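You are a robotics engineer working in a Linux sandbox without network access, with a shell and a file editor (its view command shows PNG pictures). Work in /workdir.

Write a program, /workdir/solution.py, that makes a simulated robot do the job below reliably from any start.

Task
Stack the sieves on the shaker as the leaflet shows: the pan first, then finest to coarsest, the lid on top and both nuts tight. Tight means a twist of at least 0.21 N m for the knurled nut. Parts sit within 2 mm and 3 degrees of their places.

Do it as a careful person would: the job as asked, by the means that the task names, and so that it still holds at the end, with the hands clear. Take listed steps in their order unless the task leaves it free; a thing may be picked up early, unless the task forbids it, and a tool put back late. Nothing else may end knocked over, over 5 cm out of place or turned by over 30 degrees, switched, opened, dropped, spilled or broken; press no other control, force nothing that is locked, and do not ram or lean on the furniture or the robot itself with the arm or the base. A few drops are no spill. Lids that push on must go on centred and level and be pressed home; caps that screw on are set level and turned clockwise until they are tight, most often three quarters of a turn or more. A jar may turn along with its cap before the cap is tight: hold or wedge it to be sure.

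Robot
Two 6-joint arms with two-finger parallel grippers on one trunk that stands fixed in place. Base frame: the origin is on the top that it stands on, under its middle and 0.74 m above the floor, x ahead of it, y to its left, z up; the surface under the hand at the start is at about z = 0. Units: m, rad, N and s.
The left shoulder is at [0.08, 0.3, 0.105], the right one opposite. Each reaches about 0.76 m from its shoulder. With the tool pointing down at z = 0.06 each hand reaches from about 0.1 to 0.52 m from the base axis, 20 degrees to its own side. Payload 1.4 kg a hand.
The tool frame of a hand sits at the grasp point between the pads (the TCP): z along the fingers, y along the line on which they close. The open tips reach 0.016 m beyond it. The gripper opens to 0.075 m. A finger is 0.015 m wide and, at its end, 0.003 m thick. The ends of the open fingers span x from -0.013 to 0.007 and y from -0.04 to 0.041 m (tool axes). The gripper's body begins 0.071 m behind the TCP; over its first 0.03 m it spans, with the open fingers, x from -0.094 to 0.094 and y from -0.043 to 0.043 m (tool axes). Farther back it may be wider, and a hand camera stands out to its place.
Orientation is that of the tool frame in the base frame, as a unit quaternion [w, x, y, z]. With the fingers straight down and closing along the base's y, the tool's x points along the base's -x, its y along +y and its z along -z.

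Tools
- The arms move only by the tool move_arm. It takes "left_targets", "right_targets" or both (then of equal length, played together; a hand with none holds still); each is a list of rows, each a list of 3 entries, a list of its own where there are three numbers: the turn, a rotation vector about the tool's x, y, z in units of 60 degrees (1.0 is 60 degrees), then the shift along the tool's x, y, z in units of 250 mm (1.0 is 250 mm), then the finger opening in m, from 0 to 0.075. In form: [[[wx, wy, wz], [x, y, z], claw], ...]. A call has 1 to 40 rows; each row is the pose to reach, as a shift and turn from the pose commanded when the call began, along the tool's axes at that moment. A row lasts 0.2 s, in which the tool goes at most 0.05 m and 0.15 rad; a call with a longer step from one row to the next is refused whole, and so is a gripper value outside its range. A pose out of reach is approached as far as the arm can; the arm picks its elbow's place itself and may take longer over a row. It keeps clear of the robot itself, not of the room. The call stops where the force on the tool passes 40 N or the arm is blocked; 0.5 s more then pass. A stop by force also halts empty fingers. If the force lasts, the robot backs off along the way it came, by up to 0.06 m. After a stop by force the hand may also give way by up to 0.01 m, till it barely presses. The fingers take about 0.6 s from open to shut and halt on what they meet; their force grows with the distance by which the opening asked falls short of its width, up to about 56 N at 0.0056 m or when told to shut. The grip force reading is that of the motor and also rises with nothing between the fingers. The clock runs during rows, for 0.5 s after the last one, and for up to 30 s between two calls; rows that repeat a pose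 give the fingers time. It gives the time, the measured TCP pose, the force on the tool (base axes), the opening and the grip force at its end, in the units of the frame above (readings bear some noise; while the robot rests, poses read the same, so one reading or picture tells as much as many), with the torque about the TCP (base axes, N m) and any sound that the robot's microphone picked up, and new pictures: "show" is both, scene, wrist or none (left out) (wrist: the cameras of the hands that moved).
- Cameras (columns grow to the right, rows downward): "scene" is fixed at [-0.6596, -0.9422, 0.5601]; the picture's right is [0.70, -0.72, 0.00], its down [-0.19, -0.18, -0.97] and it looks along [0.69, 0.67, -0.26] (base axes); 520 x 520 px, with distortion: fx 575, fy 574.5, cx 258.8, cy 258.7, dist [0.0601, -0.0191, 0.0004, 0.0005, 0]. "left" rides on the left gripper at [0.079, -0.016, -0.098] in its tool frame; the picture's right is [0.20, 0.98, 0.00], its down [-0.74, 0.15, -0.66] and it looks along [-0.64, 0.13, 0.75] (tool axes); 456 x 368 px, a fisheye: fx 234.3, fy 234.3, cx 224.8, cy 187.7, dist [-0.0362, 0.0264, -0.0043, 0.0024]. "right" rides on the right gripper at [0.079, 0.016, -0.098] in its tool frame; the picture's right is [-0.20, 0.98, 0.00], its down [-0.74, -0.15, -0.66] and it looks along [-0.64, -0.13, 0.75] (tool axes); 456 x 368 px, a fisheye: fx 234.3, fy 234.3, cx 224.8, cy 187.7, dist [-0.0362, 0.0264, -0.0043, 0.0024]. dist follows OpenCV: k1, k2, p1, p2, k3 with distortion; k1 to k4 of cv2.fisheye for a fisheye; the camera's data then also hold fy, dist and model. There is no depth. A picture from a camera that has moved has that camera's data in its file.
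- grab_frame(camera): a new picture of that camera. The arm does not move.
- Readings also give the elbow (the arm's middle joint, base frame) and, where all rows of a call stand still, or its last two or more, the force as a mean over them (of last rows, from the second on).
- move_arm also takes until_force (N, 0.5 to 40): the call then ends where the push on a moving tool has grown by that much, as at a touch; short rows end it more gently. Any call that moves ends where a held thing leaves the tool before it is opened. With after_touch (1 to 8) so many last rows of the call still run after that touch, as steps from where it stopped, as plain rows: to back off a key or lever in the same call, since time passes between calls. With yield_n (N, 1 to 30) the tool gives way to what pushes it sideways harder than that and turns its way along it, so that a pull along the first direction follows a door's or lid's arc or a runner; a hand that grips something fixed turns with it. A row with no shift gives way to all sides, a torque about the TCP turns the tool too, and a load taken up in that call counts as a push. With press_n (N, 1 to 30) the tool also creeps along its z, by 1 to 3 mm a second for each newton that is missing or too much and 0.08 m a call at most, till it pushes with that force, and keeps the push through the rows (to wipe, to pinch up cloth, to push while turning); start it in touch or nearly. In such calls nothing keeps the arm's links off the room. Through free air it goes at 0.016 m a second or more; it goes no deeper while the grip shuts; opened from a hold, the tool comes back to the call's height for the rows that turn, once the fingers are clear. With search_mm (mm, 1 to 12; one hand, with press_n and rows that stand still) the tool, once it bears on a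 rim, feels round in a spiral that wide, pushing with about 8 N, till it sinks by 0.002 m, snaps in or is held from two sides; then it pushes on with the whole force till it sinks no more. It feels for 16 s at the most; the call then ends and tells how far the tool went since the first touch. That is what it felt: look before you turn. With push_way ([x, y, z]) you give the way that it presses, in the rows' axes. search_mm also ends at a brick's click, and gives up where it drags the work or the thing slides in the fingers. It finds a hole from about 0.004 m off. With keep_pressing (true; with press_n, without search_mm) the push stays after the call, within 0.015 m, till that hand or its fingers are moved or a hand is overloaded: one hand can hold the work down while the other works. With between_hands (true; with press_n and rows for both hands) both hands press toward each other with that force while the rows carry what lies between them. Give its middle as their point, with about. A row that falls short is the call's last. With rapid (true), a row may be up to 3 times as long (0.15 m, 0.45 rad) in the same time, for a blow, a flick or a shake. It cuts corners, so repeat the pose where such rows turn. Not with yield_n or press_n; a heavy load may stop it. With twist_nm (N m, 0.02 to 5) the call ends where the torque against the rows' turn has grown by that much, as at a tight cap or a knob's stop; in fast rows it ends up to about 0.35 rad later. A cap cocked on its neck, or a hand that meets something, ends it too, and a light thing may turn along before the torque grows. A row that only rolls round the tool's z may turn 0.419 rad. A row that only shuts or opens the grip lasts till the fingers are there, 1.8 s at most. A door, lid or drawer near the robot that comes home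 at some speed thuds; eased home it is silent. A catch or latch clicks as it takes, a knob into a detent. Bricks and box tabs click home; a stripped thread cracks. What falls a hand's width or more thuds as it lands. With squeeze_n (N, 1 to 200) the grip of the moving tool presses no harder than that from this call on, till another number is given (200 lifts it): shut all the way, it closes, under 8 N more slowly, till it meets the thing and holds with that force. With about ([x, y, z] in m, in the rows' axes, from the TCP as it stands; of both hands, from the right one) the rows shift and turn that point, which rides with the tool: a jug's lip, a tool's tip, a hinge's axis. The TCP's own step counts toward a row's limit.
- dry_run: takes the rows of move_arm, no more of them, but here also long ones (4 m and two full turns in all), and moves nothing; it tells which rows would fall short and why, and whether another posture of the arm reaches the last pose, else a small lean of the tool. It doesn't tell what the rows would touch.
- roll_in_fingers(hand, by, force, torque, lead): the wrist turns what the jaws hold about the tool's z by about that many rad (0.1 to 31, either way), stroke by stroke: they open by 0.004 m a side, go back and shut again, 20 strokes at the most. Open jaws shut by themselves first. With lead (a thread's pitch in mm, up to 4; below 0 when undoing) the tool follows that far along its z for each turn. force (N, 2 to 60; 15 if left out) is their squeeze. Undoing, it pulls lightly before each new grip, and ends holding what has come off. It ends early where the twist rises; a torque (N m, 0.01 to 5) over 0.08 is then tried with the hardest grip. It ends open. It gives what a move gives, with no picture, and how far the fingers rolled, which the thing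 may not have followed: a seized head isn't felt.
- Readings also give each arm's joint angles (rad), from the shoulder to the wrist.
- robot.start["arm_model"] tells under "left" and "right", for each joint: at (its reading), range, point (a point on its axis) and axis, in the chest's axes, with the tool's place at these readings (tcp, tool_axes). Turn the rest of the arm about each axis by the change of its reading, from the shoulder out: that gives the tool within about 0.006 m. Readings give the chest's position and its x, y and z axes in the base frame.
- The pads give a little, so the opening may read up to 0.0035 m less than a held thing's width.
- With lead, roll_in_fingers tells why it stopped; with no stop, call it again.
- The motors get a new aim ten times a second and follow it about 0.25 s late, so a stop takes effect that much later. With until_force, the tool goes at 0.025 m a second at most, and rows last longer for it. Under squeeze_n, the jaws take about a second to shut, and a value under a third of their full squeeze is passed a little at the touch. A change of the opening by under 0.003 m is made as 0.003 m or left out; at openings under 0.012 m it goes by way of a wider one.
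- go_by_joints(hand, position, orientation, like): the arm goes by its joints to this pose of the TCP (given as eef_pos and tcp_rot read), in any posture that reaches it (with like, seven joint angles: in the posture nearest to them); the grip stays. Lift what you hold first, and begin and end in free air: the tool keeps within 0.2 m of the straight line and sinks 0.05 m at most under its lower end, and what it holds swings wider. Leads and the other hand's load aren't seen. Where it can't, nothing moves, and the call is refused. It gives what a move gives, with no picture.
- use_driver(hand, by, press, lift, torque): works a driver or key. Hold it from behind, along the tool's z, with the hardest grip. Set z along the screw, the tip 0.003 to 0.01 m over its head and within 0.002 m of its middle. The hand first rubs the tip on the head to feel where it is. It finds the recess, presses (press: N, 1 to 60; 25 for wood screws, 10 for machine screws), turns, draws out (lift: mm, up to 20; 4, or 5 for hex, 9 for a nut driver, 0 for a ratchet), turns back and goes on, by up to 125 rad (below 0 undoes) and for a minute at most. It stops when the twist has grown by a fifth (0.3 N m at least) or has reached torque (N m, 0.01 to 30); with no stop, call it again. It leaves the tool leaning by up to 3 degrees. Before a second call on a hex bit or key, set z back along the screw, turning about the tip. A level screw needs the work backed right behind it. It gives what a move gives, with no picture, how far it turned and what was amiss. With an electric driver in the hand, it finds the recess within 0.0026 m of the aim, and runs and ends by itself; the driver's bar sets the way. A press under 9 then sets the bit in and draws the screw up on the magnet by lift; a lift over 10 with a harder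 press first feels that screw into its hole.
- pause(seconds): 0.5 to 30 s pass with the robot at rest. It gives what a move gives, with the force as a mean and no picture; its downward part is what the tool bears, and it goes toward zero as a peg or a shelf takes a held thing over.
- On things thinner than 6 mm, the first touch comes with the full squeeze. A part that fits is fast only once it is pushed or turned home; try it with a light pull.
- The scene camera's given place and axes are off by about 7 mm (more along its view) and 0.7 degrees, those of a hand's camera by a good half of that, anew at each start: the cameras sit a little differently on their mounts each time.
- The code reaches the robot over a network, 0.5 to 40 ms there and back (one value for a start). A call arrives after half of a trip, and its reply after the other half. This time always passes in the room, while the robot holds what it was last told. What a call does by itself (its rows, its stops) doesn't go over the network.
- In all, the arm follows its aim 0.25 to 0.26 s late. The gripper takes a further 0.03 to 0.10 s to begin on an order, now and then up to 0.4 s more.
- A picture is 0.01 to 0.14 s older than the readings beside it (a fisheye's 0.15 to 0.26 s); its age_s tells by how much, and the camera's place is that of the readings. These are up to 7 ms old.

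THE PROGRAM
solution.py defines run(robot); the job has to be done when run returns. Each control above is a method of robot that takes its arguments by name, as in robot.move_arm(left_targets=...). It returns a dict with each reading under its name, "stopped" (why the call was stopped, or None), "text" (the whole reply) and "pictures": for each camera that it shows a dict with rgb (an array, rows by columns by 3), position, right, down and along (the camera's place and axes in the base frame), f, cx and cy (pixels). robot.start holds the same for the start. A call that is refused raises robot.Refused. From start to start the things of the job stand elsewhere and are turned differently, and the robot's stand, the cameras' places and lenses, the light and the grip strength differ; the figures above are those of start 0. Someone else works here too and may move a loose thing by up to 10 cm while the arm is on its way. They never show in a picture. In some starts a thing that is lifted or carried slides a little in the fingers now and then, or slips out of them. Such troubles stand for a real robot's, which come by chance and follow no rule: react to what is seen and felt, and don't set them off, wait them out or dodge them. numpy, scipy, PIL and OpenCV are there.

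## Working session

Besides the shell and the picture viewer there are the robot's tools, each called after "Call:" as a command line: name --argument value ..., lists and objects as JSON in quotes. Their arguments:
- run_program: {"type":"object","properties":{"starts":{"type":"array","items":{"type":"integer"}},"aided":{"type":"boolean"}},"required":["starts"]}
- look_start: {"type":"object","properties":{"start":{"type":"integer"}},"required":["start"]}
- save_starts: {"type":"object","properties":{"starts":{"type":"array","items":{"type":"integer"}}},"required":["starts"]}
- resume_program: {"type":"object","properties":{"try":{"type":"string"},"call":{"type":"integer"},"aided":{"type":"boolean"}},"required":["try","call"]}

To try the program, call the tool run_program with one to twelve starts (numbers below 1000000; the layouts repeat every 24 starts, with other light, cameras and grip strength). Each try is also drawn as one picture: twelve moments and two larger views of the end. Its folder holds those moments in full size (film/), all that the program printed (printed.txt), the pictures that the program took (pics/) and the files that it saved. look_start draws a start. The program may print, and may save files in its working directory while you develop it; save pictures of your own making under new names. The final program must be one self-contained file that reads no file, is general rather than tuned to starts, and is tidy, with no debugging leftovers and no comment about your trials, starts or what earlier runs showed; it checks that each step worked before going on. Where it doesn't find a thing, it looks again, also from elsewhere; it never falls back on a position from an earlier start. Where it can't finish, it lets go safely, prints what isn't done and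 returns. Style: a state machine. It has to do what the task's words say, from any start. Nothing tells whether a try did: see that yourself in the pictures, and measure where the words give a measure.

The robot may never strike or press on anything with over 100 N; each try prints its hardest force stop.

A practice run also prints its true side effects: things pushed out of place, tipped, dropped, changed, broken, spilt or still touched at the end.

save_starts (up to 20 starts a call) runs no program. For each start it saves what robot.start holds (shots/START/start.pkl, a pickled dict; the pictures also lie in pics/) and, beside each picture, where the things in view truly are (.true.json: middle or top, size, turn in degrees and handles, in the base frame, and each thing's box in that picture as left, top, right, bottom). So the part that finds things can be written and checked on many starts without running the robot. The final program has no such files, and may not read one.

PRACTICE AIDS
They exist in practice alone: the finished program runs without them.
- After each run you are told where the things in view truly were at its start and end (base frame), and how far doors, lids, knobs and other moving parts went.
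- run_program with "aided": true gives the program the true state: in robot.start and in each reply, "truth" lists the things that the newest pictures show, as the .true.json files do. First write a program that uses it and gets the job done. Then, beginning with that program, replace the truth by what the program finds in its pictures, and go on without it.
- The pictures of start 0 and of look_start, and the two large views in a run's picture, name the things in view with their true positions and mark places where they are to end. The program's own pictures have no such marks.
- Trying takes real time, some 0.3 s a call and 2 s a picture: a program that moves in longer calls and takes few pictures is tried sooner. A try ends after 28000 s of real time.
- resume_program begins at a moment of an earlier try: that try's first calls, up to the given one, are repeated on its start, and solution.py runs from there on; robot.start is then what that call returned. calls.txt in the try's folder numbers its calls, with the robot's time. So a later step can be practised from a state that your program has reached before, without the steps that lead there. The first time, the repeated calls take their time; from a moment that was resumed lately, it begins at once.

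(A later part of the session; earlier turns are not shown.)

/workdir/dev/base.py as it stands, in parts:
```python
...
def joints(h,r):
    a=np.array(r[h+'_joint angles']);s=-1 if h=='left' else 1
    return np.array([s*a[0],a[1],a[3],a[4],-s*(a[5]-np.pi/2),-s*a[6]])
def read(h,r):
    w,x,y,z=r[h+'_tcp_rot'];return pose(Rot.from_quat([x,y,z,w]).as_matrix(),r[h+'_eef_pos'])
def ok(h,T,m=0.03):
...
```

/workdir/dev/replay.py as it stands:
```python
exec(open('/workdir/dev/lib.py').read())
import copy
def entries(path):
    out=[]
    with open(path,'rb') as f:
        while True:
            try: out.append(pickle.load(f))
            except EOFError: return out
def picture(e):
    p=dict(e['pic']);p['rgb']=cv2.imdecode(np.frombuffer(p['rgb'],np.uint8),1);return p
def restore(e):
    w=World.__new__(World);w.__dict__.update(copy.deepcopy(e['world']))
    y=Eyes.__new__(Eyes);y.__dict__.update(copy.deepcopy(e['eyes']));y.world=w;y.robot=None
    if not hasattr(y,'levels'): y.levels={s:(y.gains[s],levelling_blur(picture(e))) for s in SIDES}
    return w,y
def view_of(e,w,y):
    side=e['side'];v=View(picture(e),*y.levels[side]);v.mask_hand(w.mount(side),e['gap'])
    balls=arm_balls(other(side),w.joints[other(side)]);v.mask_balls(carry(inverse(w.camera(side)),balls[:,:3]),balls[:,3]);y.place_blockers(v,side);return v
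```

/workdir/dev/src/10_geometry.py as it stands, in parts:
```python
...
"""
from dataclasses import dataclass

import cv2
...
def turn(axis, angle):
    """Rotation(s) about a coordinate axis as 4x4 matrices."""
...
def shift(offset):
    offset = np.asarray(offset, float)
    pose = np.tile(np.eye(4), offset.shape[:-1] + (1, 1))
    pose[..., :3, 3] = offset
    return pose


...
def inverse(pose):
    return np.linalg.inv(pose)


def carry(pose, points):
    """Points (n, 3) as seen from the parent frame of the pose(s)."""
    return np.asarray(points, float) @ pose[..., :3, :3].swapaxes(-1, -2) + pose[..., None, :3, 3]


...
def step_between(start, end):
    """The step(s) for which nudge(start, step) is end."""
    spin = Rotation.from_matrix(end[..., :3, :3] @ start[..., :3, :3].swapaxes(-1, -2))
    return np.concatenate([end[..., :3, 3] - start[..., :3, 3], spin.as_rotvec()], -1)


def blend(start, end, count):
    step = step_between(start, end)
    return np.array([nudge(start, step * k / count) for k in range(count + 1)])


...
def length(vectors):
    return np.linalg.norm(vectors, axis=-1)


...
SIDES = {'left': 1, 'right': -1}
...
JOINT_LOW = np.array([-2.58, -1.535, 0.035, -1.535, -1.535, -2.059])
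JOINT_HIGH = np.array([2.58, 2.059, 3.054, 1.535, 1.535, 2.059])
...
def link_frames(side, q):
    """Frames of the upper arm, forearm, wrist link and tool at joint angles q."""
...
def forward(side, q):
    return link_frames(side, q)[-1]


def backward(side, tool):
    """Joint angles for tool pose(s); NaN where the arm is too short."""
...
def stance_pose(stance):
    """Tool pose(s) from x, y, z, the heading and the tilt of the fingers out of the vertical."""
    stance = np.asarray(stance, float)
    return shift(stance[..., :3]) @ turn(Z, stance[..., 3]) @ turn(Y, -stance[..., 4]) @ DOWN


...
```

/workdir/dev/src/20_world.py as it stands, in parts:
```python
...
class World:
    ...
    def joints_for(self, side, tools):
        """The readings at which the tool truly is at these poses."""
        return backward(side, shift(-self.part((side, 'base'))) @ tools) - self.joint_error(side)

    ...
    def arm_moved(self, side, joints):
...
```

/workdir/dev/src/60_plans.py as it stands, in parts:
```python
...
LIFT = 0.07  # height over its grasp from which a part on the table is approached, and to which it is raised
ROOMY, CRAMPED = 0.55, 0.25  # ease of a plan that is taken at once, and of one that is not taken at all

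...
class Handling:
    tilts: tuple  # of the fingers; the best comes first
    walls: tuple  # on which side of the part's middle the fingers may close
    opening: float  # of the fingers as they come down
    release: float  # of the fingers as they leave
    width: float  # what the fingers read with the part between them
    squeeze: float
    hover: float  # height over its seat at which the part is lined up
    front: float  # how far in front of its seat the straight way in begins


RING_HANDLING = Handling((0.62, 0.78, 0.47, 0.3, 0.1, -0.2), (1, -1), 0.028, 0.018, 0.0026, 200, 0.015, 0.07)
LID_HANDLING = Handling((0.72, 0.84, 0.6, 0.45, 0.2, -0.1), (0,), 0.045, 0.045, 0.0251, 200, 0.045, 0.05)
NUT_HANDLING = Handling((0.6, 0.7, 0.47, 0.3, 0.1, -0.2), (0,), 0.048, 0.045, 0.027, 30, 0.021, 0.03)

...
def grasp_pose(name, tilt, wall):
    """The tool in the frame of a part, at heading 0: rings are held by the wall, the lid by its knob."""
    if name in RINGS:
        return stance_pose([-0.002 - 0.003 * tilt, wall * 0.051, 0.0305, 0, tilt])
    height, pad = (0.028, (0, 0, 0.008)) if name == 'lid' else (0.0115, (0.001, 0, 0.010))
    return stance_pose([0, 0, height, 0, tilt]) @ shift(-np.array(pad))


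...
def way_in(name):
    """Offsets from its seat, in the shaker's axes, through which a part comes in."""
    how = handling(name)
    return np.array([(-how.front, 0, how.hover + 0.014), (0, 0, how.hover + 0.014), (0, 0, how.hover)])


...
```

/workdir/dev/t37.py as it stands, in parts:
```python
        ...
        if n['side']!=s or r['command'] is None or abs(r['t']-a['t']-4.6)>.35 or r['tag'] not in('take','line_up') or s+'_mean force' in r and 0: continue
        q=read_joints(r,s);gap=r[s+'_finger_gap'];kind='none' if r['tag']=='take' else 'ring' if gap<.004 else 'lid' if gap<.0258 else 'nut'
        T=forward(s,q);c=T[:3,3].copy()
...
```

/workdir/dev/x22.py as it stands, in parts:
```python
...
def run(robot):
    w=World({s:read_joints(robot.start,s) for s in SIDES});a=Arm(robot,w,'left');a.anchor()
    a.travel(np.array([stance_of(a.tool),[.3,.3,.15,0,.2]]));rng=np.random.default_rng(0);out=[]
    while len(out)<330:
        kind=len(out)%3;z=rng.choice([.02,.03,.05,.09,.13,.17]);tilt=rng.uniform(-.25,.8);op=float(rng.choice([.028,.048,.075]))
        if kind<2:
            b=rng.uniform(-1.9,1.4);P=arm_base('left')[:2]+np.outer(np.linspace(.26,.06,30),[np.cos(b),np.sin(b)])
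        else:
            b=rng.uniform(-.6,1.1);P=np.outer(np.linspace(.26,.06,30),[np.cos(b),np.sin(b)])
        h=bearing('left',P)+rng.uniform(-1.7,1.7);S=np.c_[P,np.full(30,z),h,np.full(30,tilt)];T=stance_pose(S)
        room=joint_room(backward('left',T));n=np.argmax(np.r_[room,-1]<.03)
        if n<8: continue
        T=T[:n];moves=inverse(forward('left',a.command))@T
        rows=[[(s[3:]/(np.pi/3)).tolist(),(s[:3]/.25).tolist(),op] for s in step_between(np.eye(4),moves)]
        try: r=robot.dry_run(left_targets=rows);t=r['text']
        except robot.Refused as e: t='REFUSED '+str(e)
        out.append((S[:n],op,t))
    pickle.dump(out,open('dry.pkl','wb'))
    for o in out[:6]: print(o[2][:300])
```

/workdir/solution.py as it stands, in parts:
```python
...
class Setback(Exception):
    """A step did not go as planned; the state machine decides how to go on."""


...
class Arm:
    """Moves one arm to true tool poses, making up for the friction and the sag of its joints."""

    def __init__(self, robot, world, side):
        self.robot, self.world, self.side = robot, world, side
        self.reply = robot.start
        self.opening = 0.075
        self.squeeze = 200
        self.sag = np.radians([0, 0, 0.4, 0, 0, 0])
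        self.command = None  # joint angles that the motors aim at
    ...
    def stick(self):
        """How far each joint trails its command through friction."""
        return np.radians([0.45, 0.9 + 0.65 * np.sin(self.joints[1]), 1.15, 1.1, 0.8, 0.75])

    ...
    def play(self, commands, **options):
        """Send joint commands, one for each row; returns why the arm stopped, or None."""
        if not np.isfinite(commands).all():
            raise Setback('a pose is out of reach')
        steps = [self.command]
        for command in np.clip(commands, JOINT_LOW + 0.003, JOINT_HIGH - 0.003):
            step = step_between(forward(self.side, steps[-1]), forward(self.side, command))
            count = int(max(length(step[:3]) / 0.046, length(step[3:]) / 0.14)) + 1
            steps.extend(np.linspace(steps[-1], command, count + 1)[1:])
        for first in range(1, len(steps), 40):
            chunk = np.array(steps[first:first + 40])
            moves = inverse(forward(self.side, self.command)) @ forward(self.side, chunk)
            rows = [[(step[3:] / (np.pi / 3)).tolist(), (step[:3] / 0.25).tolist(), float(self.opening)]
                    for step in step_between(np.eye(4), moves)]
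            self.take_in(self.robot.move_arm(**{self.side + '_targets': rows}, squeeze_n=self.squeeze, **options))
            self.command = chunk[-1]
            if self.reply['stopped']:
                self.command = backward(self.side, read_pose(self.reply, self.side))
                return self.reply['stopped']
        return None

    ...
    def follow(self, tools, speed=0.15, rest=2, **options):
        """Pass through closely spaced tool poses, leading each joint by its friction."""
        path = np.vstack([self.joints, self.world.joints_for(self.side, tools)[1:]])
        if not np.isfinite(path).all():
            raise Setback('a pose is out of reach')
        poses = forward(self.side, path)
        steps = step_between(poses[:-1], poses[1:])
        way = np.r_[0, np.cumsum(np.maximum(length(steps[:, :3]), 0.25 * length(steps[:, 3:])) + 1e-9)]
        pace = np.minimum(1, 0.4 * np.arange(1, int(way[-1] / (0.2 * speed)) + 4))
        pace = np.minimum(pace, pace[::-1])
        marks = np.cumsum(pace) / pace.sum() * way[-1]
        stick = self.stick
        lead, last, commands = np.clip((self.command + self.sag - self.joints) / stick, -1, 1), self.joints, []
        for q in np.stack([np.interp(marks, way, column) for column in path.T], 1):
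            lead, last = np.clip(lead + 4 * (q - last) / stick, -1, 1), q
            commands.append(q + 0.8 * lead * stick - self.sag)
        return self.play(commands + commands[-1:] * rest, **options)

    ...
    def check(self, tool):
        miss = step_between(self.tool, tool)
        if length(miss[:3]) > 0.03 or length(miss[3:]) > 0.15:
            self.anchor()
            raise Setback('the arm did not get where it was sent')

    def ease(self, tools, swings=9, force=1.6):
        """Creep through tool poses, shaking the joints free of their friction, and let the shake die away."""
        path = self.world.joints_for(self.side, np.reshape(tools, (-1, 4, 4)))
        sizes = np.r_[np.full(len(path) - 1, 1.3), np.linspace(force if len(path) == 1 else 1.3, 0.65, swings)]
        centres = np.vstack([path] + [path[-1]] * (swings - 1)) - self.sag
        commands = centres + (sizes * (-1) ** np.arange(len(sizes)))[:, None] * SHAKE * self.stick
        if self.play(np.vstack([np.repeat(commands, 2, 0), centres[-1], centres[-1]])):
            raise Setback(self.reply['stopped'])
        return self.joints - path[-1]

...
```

```bash
cd /workdir; cp -r dev/src /tmp/src_before5; cat > dev/src/50_arm.py <<'E'
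# ------------------------------------------------------------------ moving a soft arm

STIFFNESS = np.array([80, 80, 80, 10, 10, 10])  # of the joints, N m per rad
DROOP = np.radians([0, 0.1, 0.18, 0.15, 0, 0.07])  # how far the joints of a bare arm rest from their command
SHAKE = np.array([1, 1, -1, 1, -1, 1])  # joints shaken with these signs keep the hand nearly still


class Setback(Exception):
    """A step did not go as planned; the state machine decides how to go on."""


def read_joints(reply, side):
    angles, sign = reply[side + '_joint angles'], SIDES[side]
    return np.array([-sign * angles[0], angles[1], angles[3], angles[4], sign * (angles[5] - np.pi / 2), sign * angles[6]])


def read_pose(reply, side):
    pose = shift(reply[side + '_eef_pos'])
    pose[:3, :3] = Rotation.from_quat(np.roll(reply[side + '_tcp_rot'], -1)).as_matrix()
    return pose


class Arm:
    """Moves one arm to true tool poses, making up for the friction and the sag of its joints."""

    def __init__(self, robot, world, side):
        self.robot, self.world, self.side = robot, world, side
        self.reply = robot.start
        self.opening = 0.075
        self.squeeze = 200
        self.droop = DROOP
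        self.weight, self.weight_at = 0.0, np.zeros(3)  # of the load, and where in the tool frame it hangs
        self.command = self.joints  # joint angles that the motors aim at
        self.anchored = False  # whether that is known exactly

    @property
    def joints(self):
        return self.world.joints[self.side]

    @property
    def tool(self):
        return self.world.tool(self.side)

    @property
    def gap(self):
        return self.reply[self.side + '_finger_gap']

    @property
    def stick(self):
        """How far each joint trails its command through friction."""
        return np.radians([0.45, 0.9 + 0.65 * np.sin(self.joints[1]), 1.15, 1.1, 0.8, 0.75])

    def sag(self, q):
        """How far each joint gives way to gravity."""
        heights = carry(forward(self.side, q + 1e-6 * np.eye(7, 6, -1)), [self.weight_at])[:, 0, 2]
        return self.droop - self.weight * (heights[1:] - heights[0]) / 1e-6 / STIFFNESS

    def take_in(self, reply):
        self.reply = reply
        for side in SIDES:
            self.world.arm_moved(side, read_joints(reply, side))

    def anchor(self):
        """Make the motors aim at a known pose, at which the arm stays as it is."""
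        self.command, self.anchored = self.joints - self.sag(self.joints), False
        pose = forward(self.side, self.command)
        with suppress(self.robot.Refused):
            self.take_in(self.robot.go_by_joints(
                hand=self.side, position=pose[:3, 3].tolist(), like=list(self.reply[self.side + '_joint angles']),
                orientation=np.roll(Rotation.from_matrix(pose[:3, :3]).as_quat(), 1).tolist()))
            self.anchored = True

    def play(self, commands, **options):
        """Send joint commands, one for each row; returns why the arm stopped, or None."""
        if not np.isfinite(commands).all():
            raise Setback('a pose is out of reach')
        steps = [self.command]
        for command in np.clip(commands, JOINT_LOW + 0.003, JOINT_HIGH - 0.003):
            step = step_between(forward(self.side, steps[-1]), forward(self.side, command))
            count = int(max(length(step[:3]) / 0.046, length(step[3:]) / 0.14)) + 1
            steps.extend(np.linspace(steps[-1], command, count + 1)[1:])
        for first in range(1, len(steps), 40):
            chunk = np.array(steps[first:first + 40])
            moves = inverse(forward(self.side, self.command)) @ forward(self.side, chunk)
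            rows = [[(step[3:] / (np.pi / 3)).tolist(), (step[:3] / 0.25).tolist(), float(self.opening)]
                    for step in step_between(np.eye(4), moves)]
            self.take_in(self.robot.move_arm(**{self.side + '_targets': rows}, squeeze_n=self.squeeze, **options))
            self.command = chunk[-1]
            if self.reply['stopped']:
                self.command, self.anchored = backward(self.side, read_pose(self.reply, self.side)), False
                return self.reply['stopped']
            if 'out of reach' in self.reply['text']:
                self.command, self.anchored = self.joints, False
                raise Setback('the arm fell short')
        return None

    def grip(self, opening, squeeze=200):
        self.opening, self.squeeze = opening, squeeze
        self.play([self.command])

    def follow(self, tools, speed=0.15, rest=2, **options):
        """Pass through closely spaced tool poses, leading each joint by its friction."""
        path = np.vstack([self.joints, self.world.joints_for(self.side, tools)[1:]])
        if not np.isfinite(path).all():
            raise Setback('a pose is out of reach')
        poses = forward(self.side, path)
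        steps = step_between(poses[:-1], poses[1:])
        way = np.r_[0, np.cumsum(np.maximum(length(steps[:, :3]), 0.25 * length(steps[:, 3:])) + 1e-9)]
        pace = np.minimum(1, 0.4 * np.arange(1, int(way[-1] / (0.2 * speed)) + 4))
        pace = np.minimum(pace, pace[::-1])
        marks = np.cumsum(pace) / pace.sum() * way[-1]
        stick, last, commands = self.stick, self.joints, []
        lead = np.clip((self.command + self.sag(last) - last) / stick, -1, 1)
        for q in np.stack([np.interp(marks, way, column) for column in path.T], 1):
            lead, last = np.clip(lead + 4 * (q - last) / stick, -1, 1), q
            commands.append(q + 0.8 * lead * stick - self.sag(q))
        return self.play(commands + commands[-1:] * rest, **options)

    def sweep(self, tools, speed):
        """Follow tool poses through free air."""
        if self.follow(tools, speed):
            raise Setback(self.reply['stopped'])
        miss = step_between(self.tool, tools[-1])
        if length(miss[:3]) > 0.03 or length(miss[3:]) > 0.15:
            self.anchored = False
            raise Setback('the arm did not get where it was sent')

    def move(self, tool, speed=0.08):
        self.sweep(blend(self.tool, tool, 12), speed)

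    def travel(self, stances):
        self.droop = DROOP
        self.sweep(stance_pose(np.vstack([np.linspace(a, b, 20) for a, b in zip(stances, stances[1:])])), 0.15)
        if not self.anchored:
            self.anchor()

    def ease(self, tools, swings=9, force=1.6):
        """Creep through tool poses, shaking the joints free of their friction, and let the shake die away."""
        path = self.world.joints_for(self.side, np.reshape(tools, (-1, 4, 4)))
        sizes = np.r_[np.full(len(path) - 1, 1.3), np.linspace(force if len(path) == 1 else 1.3, 0.65, swings)]
        centres = np.vstack([path] + [path[-1]] * (swings - 1)) - self.sag(path[-1])
        commands = centres + (sizes * (-1) ** np.arange(len(sizes)))[:, None] * SHAKE * self.stick
        if self.play(np.vstack([np.repeat(commands, 2, 0), centres[-1], centres[-1]])):
            raise Setback(self.reply['stopped'])
        return self.joints - path[-1]

    def settle(self, tool, tries=1):
        """Come to rest at a pose in free air, and learn how the joints droop there."""
        for _ in range(tries):
            self.droop = np.clip(self.droop + 0.8 * self.ease(tool), -0.04, 0.04)
            miss = step_between(self.tool, tool)
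            if length(miss[:2]) < 0.001 and abs(miss[2]) < 0.002:
                break

    def shoulder_angle(self, pose, depth):
        """The turn of the shoulder that lowers a pose by this much."""
        shoulder = link_frames(self.side, self.joints)[0]
        return depth / np.cross(pose[:3, 3] - shoulder[:3, 3], shoulder[:3, Y])[Z]

    def dipped(self, pose, depth):
        shoulder = link_frames(self.side, self.joints)[0]
        return shoulder @ turn(Y, self.shoulder_angle(pose, depth)) @ inverse(shoulder) @ pose

    def dip(self, depth):
        """Lower the hand by the shoulder alone, while friction holds the other joints still."""
        step = np.eye(6)[1] * (self.shoulder_angle(self.tool, depth) + self.stick[1])
        if self.play(self.command + np.outer((0.4, 0.6, 0.8, 1, 1), step)):
            raise Setback(self.reply['stopped'])


E
python - <<'E'
import re
p='/workdir/dev/src/10_geometry.py';s=open(p).read()
s=s.replace("from dataclasses import dataclass\n","from contextlib import suppress\nfrom dataclasses import dataclass\n");open(p,'w').write(s)
p='/workdir/dev/src/60_plans.py';s=open(p).read()
s=s.replace("""    squeeze: float
    hover: float  # height over its seat at which the part is lined up
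""","""    squeeze: float
    weight: float
    entry: float  # height over its seat at which the part begins to be guided
""")
s=s.replace("0.0026, 200, 0.015, 0.07)","0.0026, 200, 1.6, 0.007, 0.07)").replace("0.0251, 200, 0.045, 0.05)","0.0251, 200, 3.1, 0.038, 0.05)").replace("0.027, 30, 0.021, 0.03)","0.027, 30, 0.5, 0.0145, 0.03)")
s=s.replace("wall * 0.051, 0.0305","wall * 0.050, 0.0305")
s=s.replace("""    return np.array([(-how.front, 0, how.hover + 0.014), (0, 0, how.hover + 0.014), (0, 0, how.hover)])""",
"""    return np.array([(-how.front, 0, how.entry + 0.021), (0, 0, how.entry + 0.021), (0, 0, how.entry + HOVER)])""")
s=s.replace("ROOMY, CRAMPED =","HOVER = 0.006  # height over the mouth of its seat at which a part is lined up\nROOMY, CRAMPED =")
open(p,'w').write(s)
E
sed -n 1,40p dev/src/60_plans.py; cat dev/t38.py
```

```text
# ------------------------------------------------------------------ how to hold a part

HEADINGS = np.arange(72) * np.pi / 36 - np.pi
LIFT = 0.07  # height over its grasp from which a part on the table is approached, and to which it is raised
HOVER = 0.006  # height over the mouth of its seat at which a part is lined up
ROOMY, CRAMPED = 0.55, 0.25  # ease of a plan that is taken at once, and of one that is not taken at all


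@dataclass
class Handling:
    tilts: tuple  # of the fingers; the best comes first
    walls: tuple  # on which side of the part's middle the fingers may close
    opening: float  # of the fingers as they come down
    release: float  # of the fingers as they leave
    width: float  # what the fingers read with the part between them
    squeeze: float
    weight: float
    entry: float  # height over its seat at which the part begins to be guided
    front: float  # how far in front of its seat the straight way in begins


RING_HANDLING = Handling((0.62, 0.78, 0.47, 0.3, 0.1, -0.2), (1, -1), 0.028, 0.018, 0.0026, 200, 1.6, 0.007, 0.07)
LID_HANDLING = Handling((0.72, 0.84, 0.6, 0.45, 0.2, -0.1), (0,), 0.045, 0.045, 0.0251, 200, 3.1, 0.038, 0.05)
NUT_HANDLING = Handling((0.6, 0.7, 0.47, 0.3, 0.1, -0.2), (0,), 0.048, 0.045, 0.027, 30, 0.5, 0.0145, 0.03)


def handling(name):
    return NUT_HANDLING if name in NUTS else LID_HANDLING if name == 'lid' else RING_HANDLING


def grasp_pose(name, tilt, wall):
    """The tool in the frame of a part, at heading 0: rings are held by the wall, the lid by its knob."""
    if name in RINGS:
        return stance_pose([-0.002 - 0.003 * tilt, wall * 0.050, 0.0305, 0, tilt])
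    height, pad = (0.028, (0, 0, 0.008)) if name == 'lid' else (0.0115, (0.001, 0, 0.010))
    return stance_pose([0, 0, height, 0, tilt]) @ shift(-np.array(pad))


def holding(pose, heading, grasp):
    """The tool pose(s) for a grasp of a part at this pose."""
exec(open('/workdir/dev/replay.py').read())
for st in (0,15,16):
    E=entries(f'runs/019_start{st}/log.pkl');last=None;cnt=0
    for k,e in enumerate(E):
        for n in e['world']['holder']:
            if n not in e['fits']: continue
            w,y=restore(e);P=inverse(e['tool'])@e['after'][n];P0=w.in_tool(n)
            new=(n,)!=last or E[k-1]['tag']=='take';cnt=0 if new else cnt+1;last=(n,)
            if new: print(st,k,n,e['side'][0],'prior',(P0[:3,3]*1000).round(1),P0[:3,2].round(3))
            if new or (e['tag']=='lower' and cnt<14) or cnt==3: print('      ',k,e['tag'],(P[:3,3]*1000).round(1),P[:3,2].round(3),'%.2f'%e['fits'][n]['score'])
```

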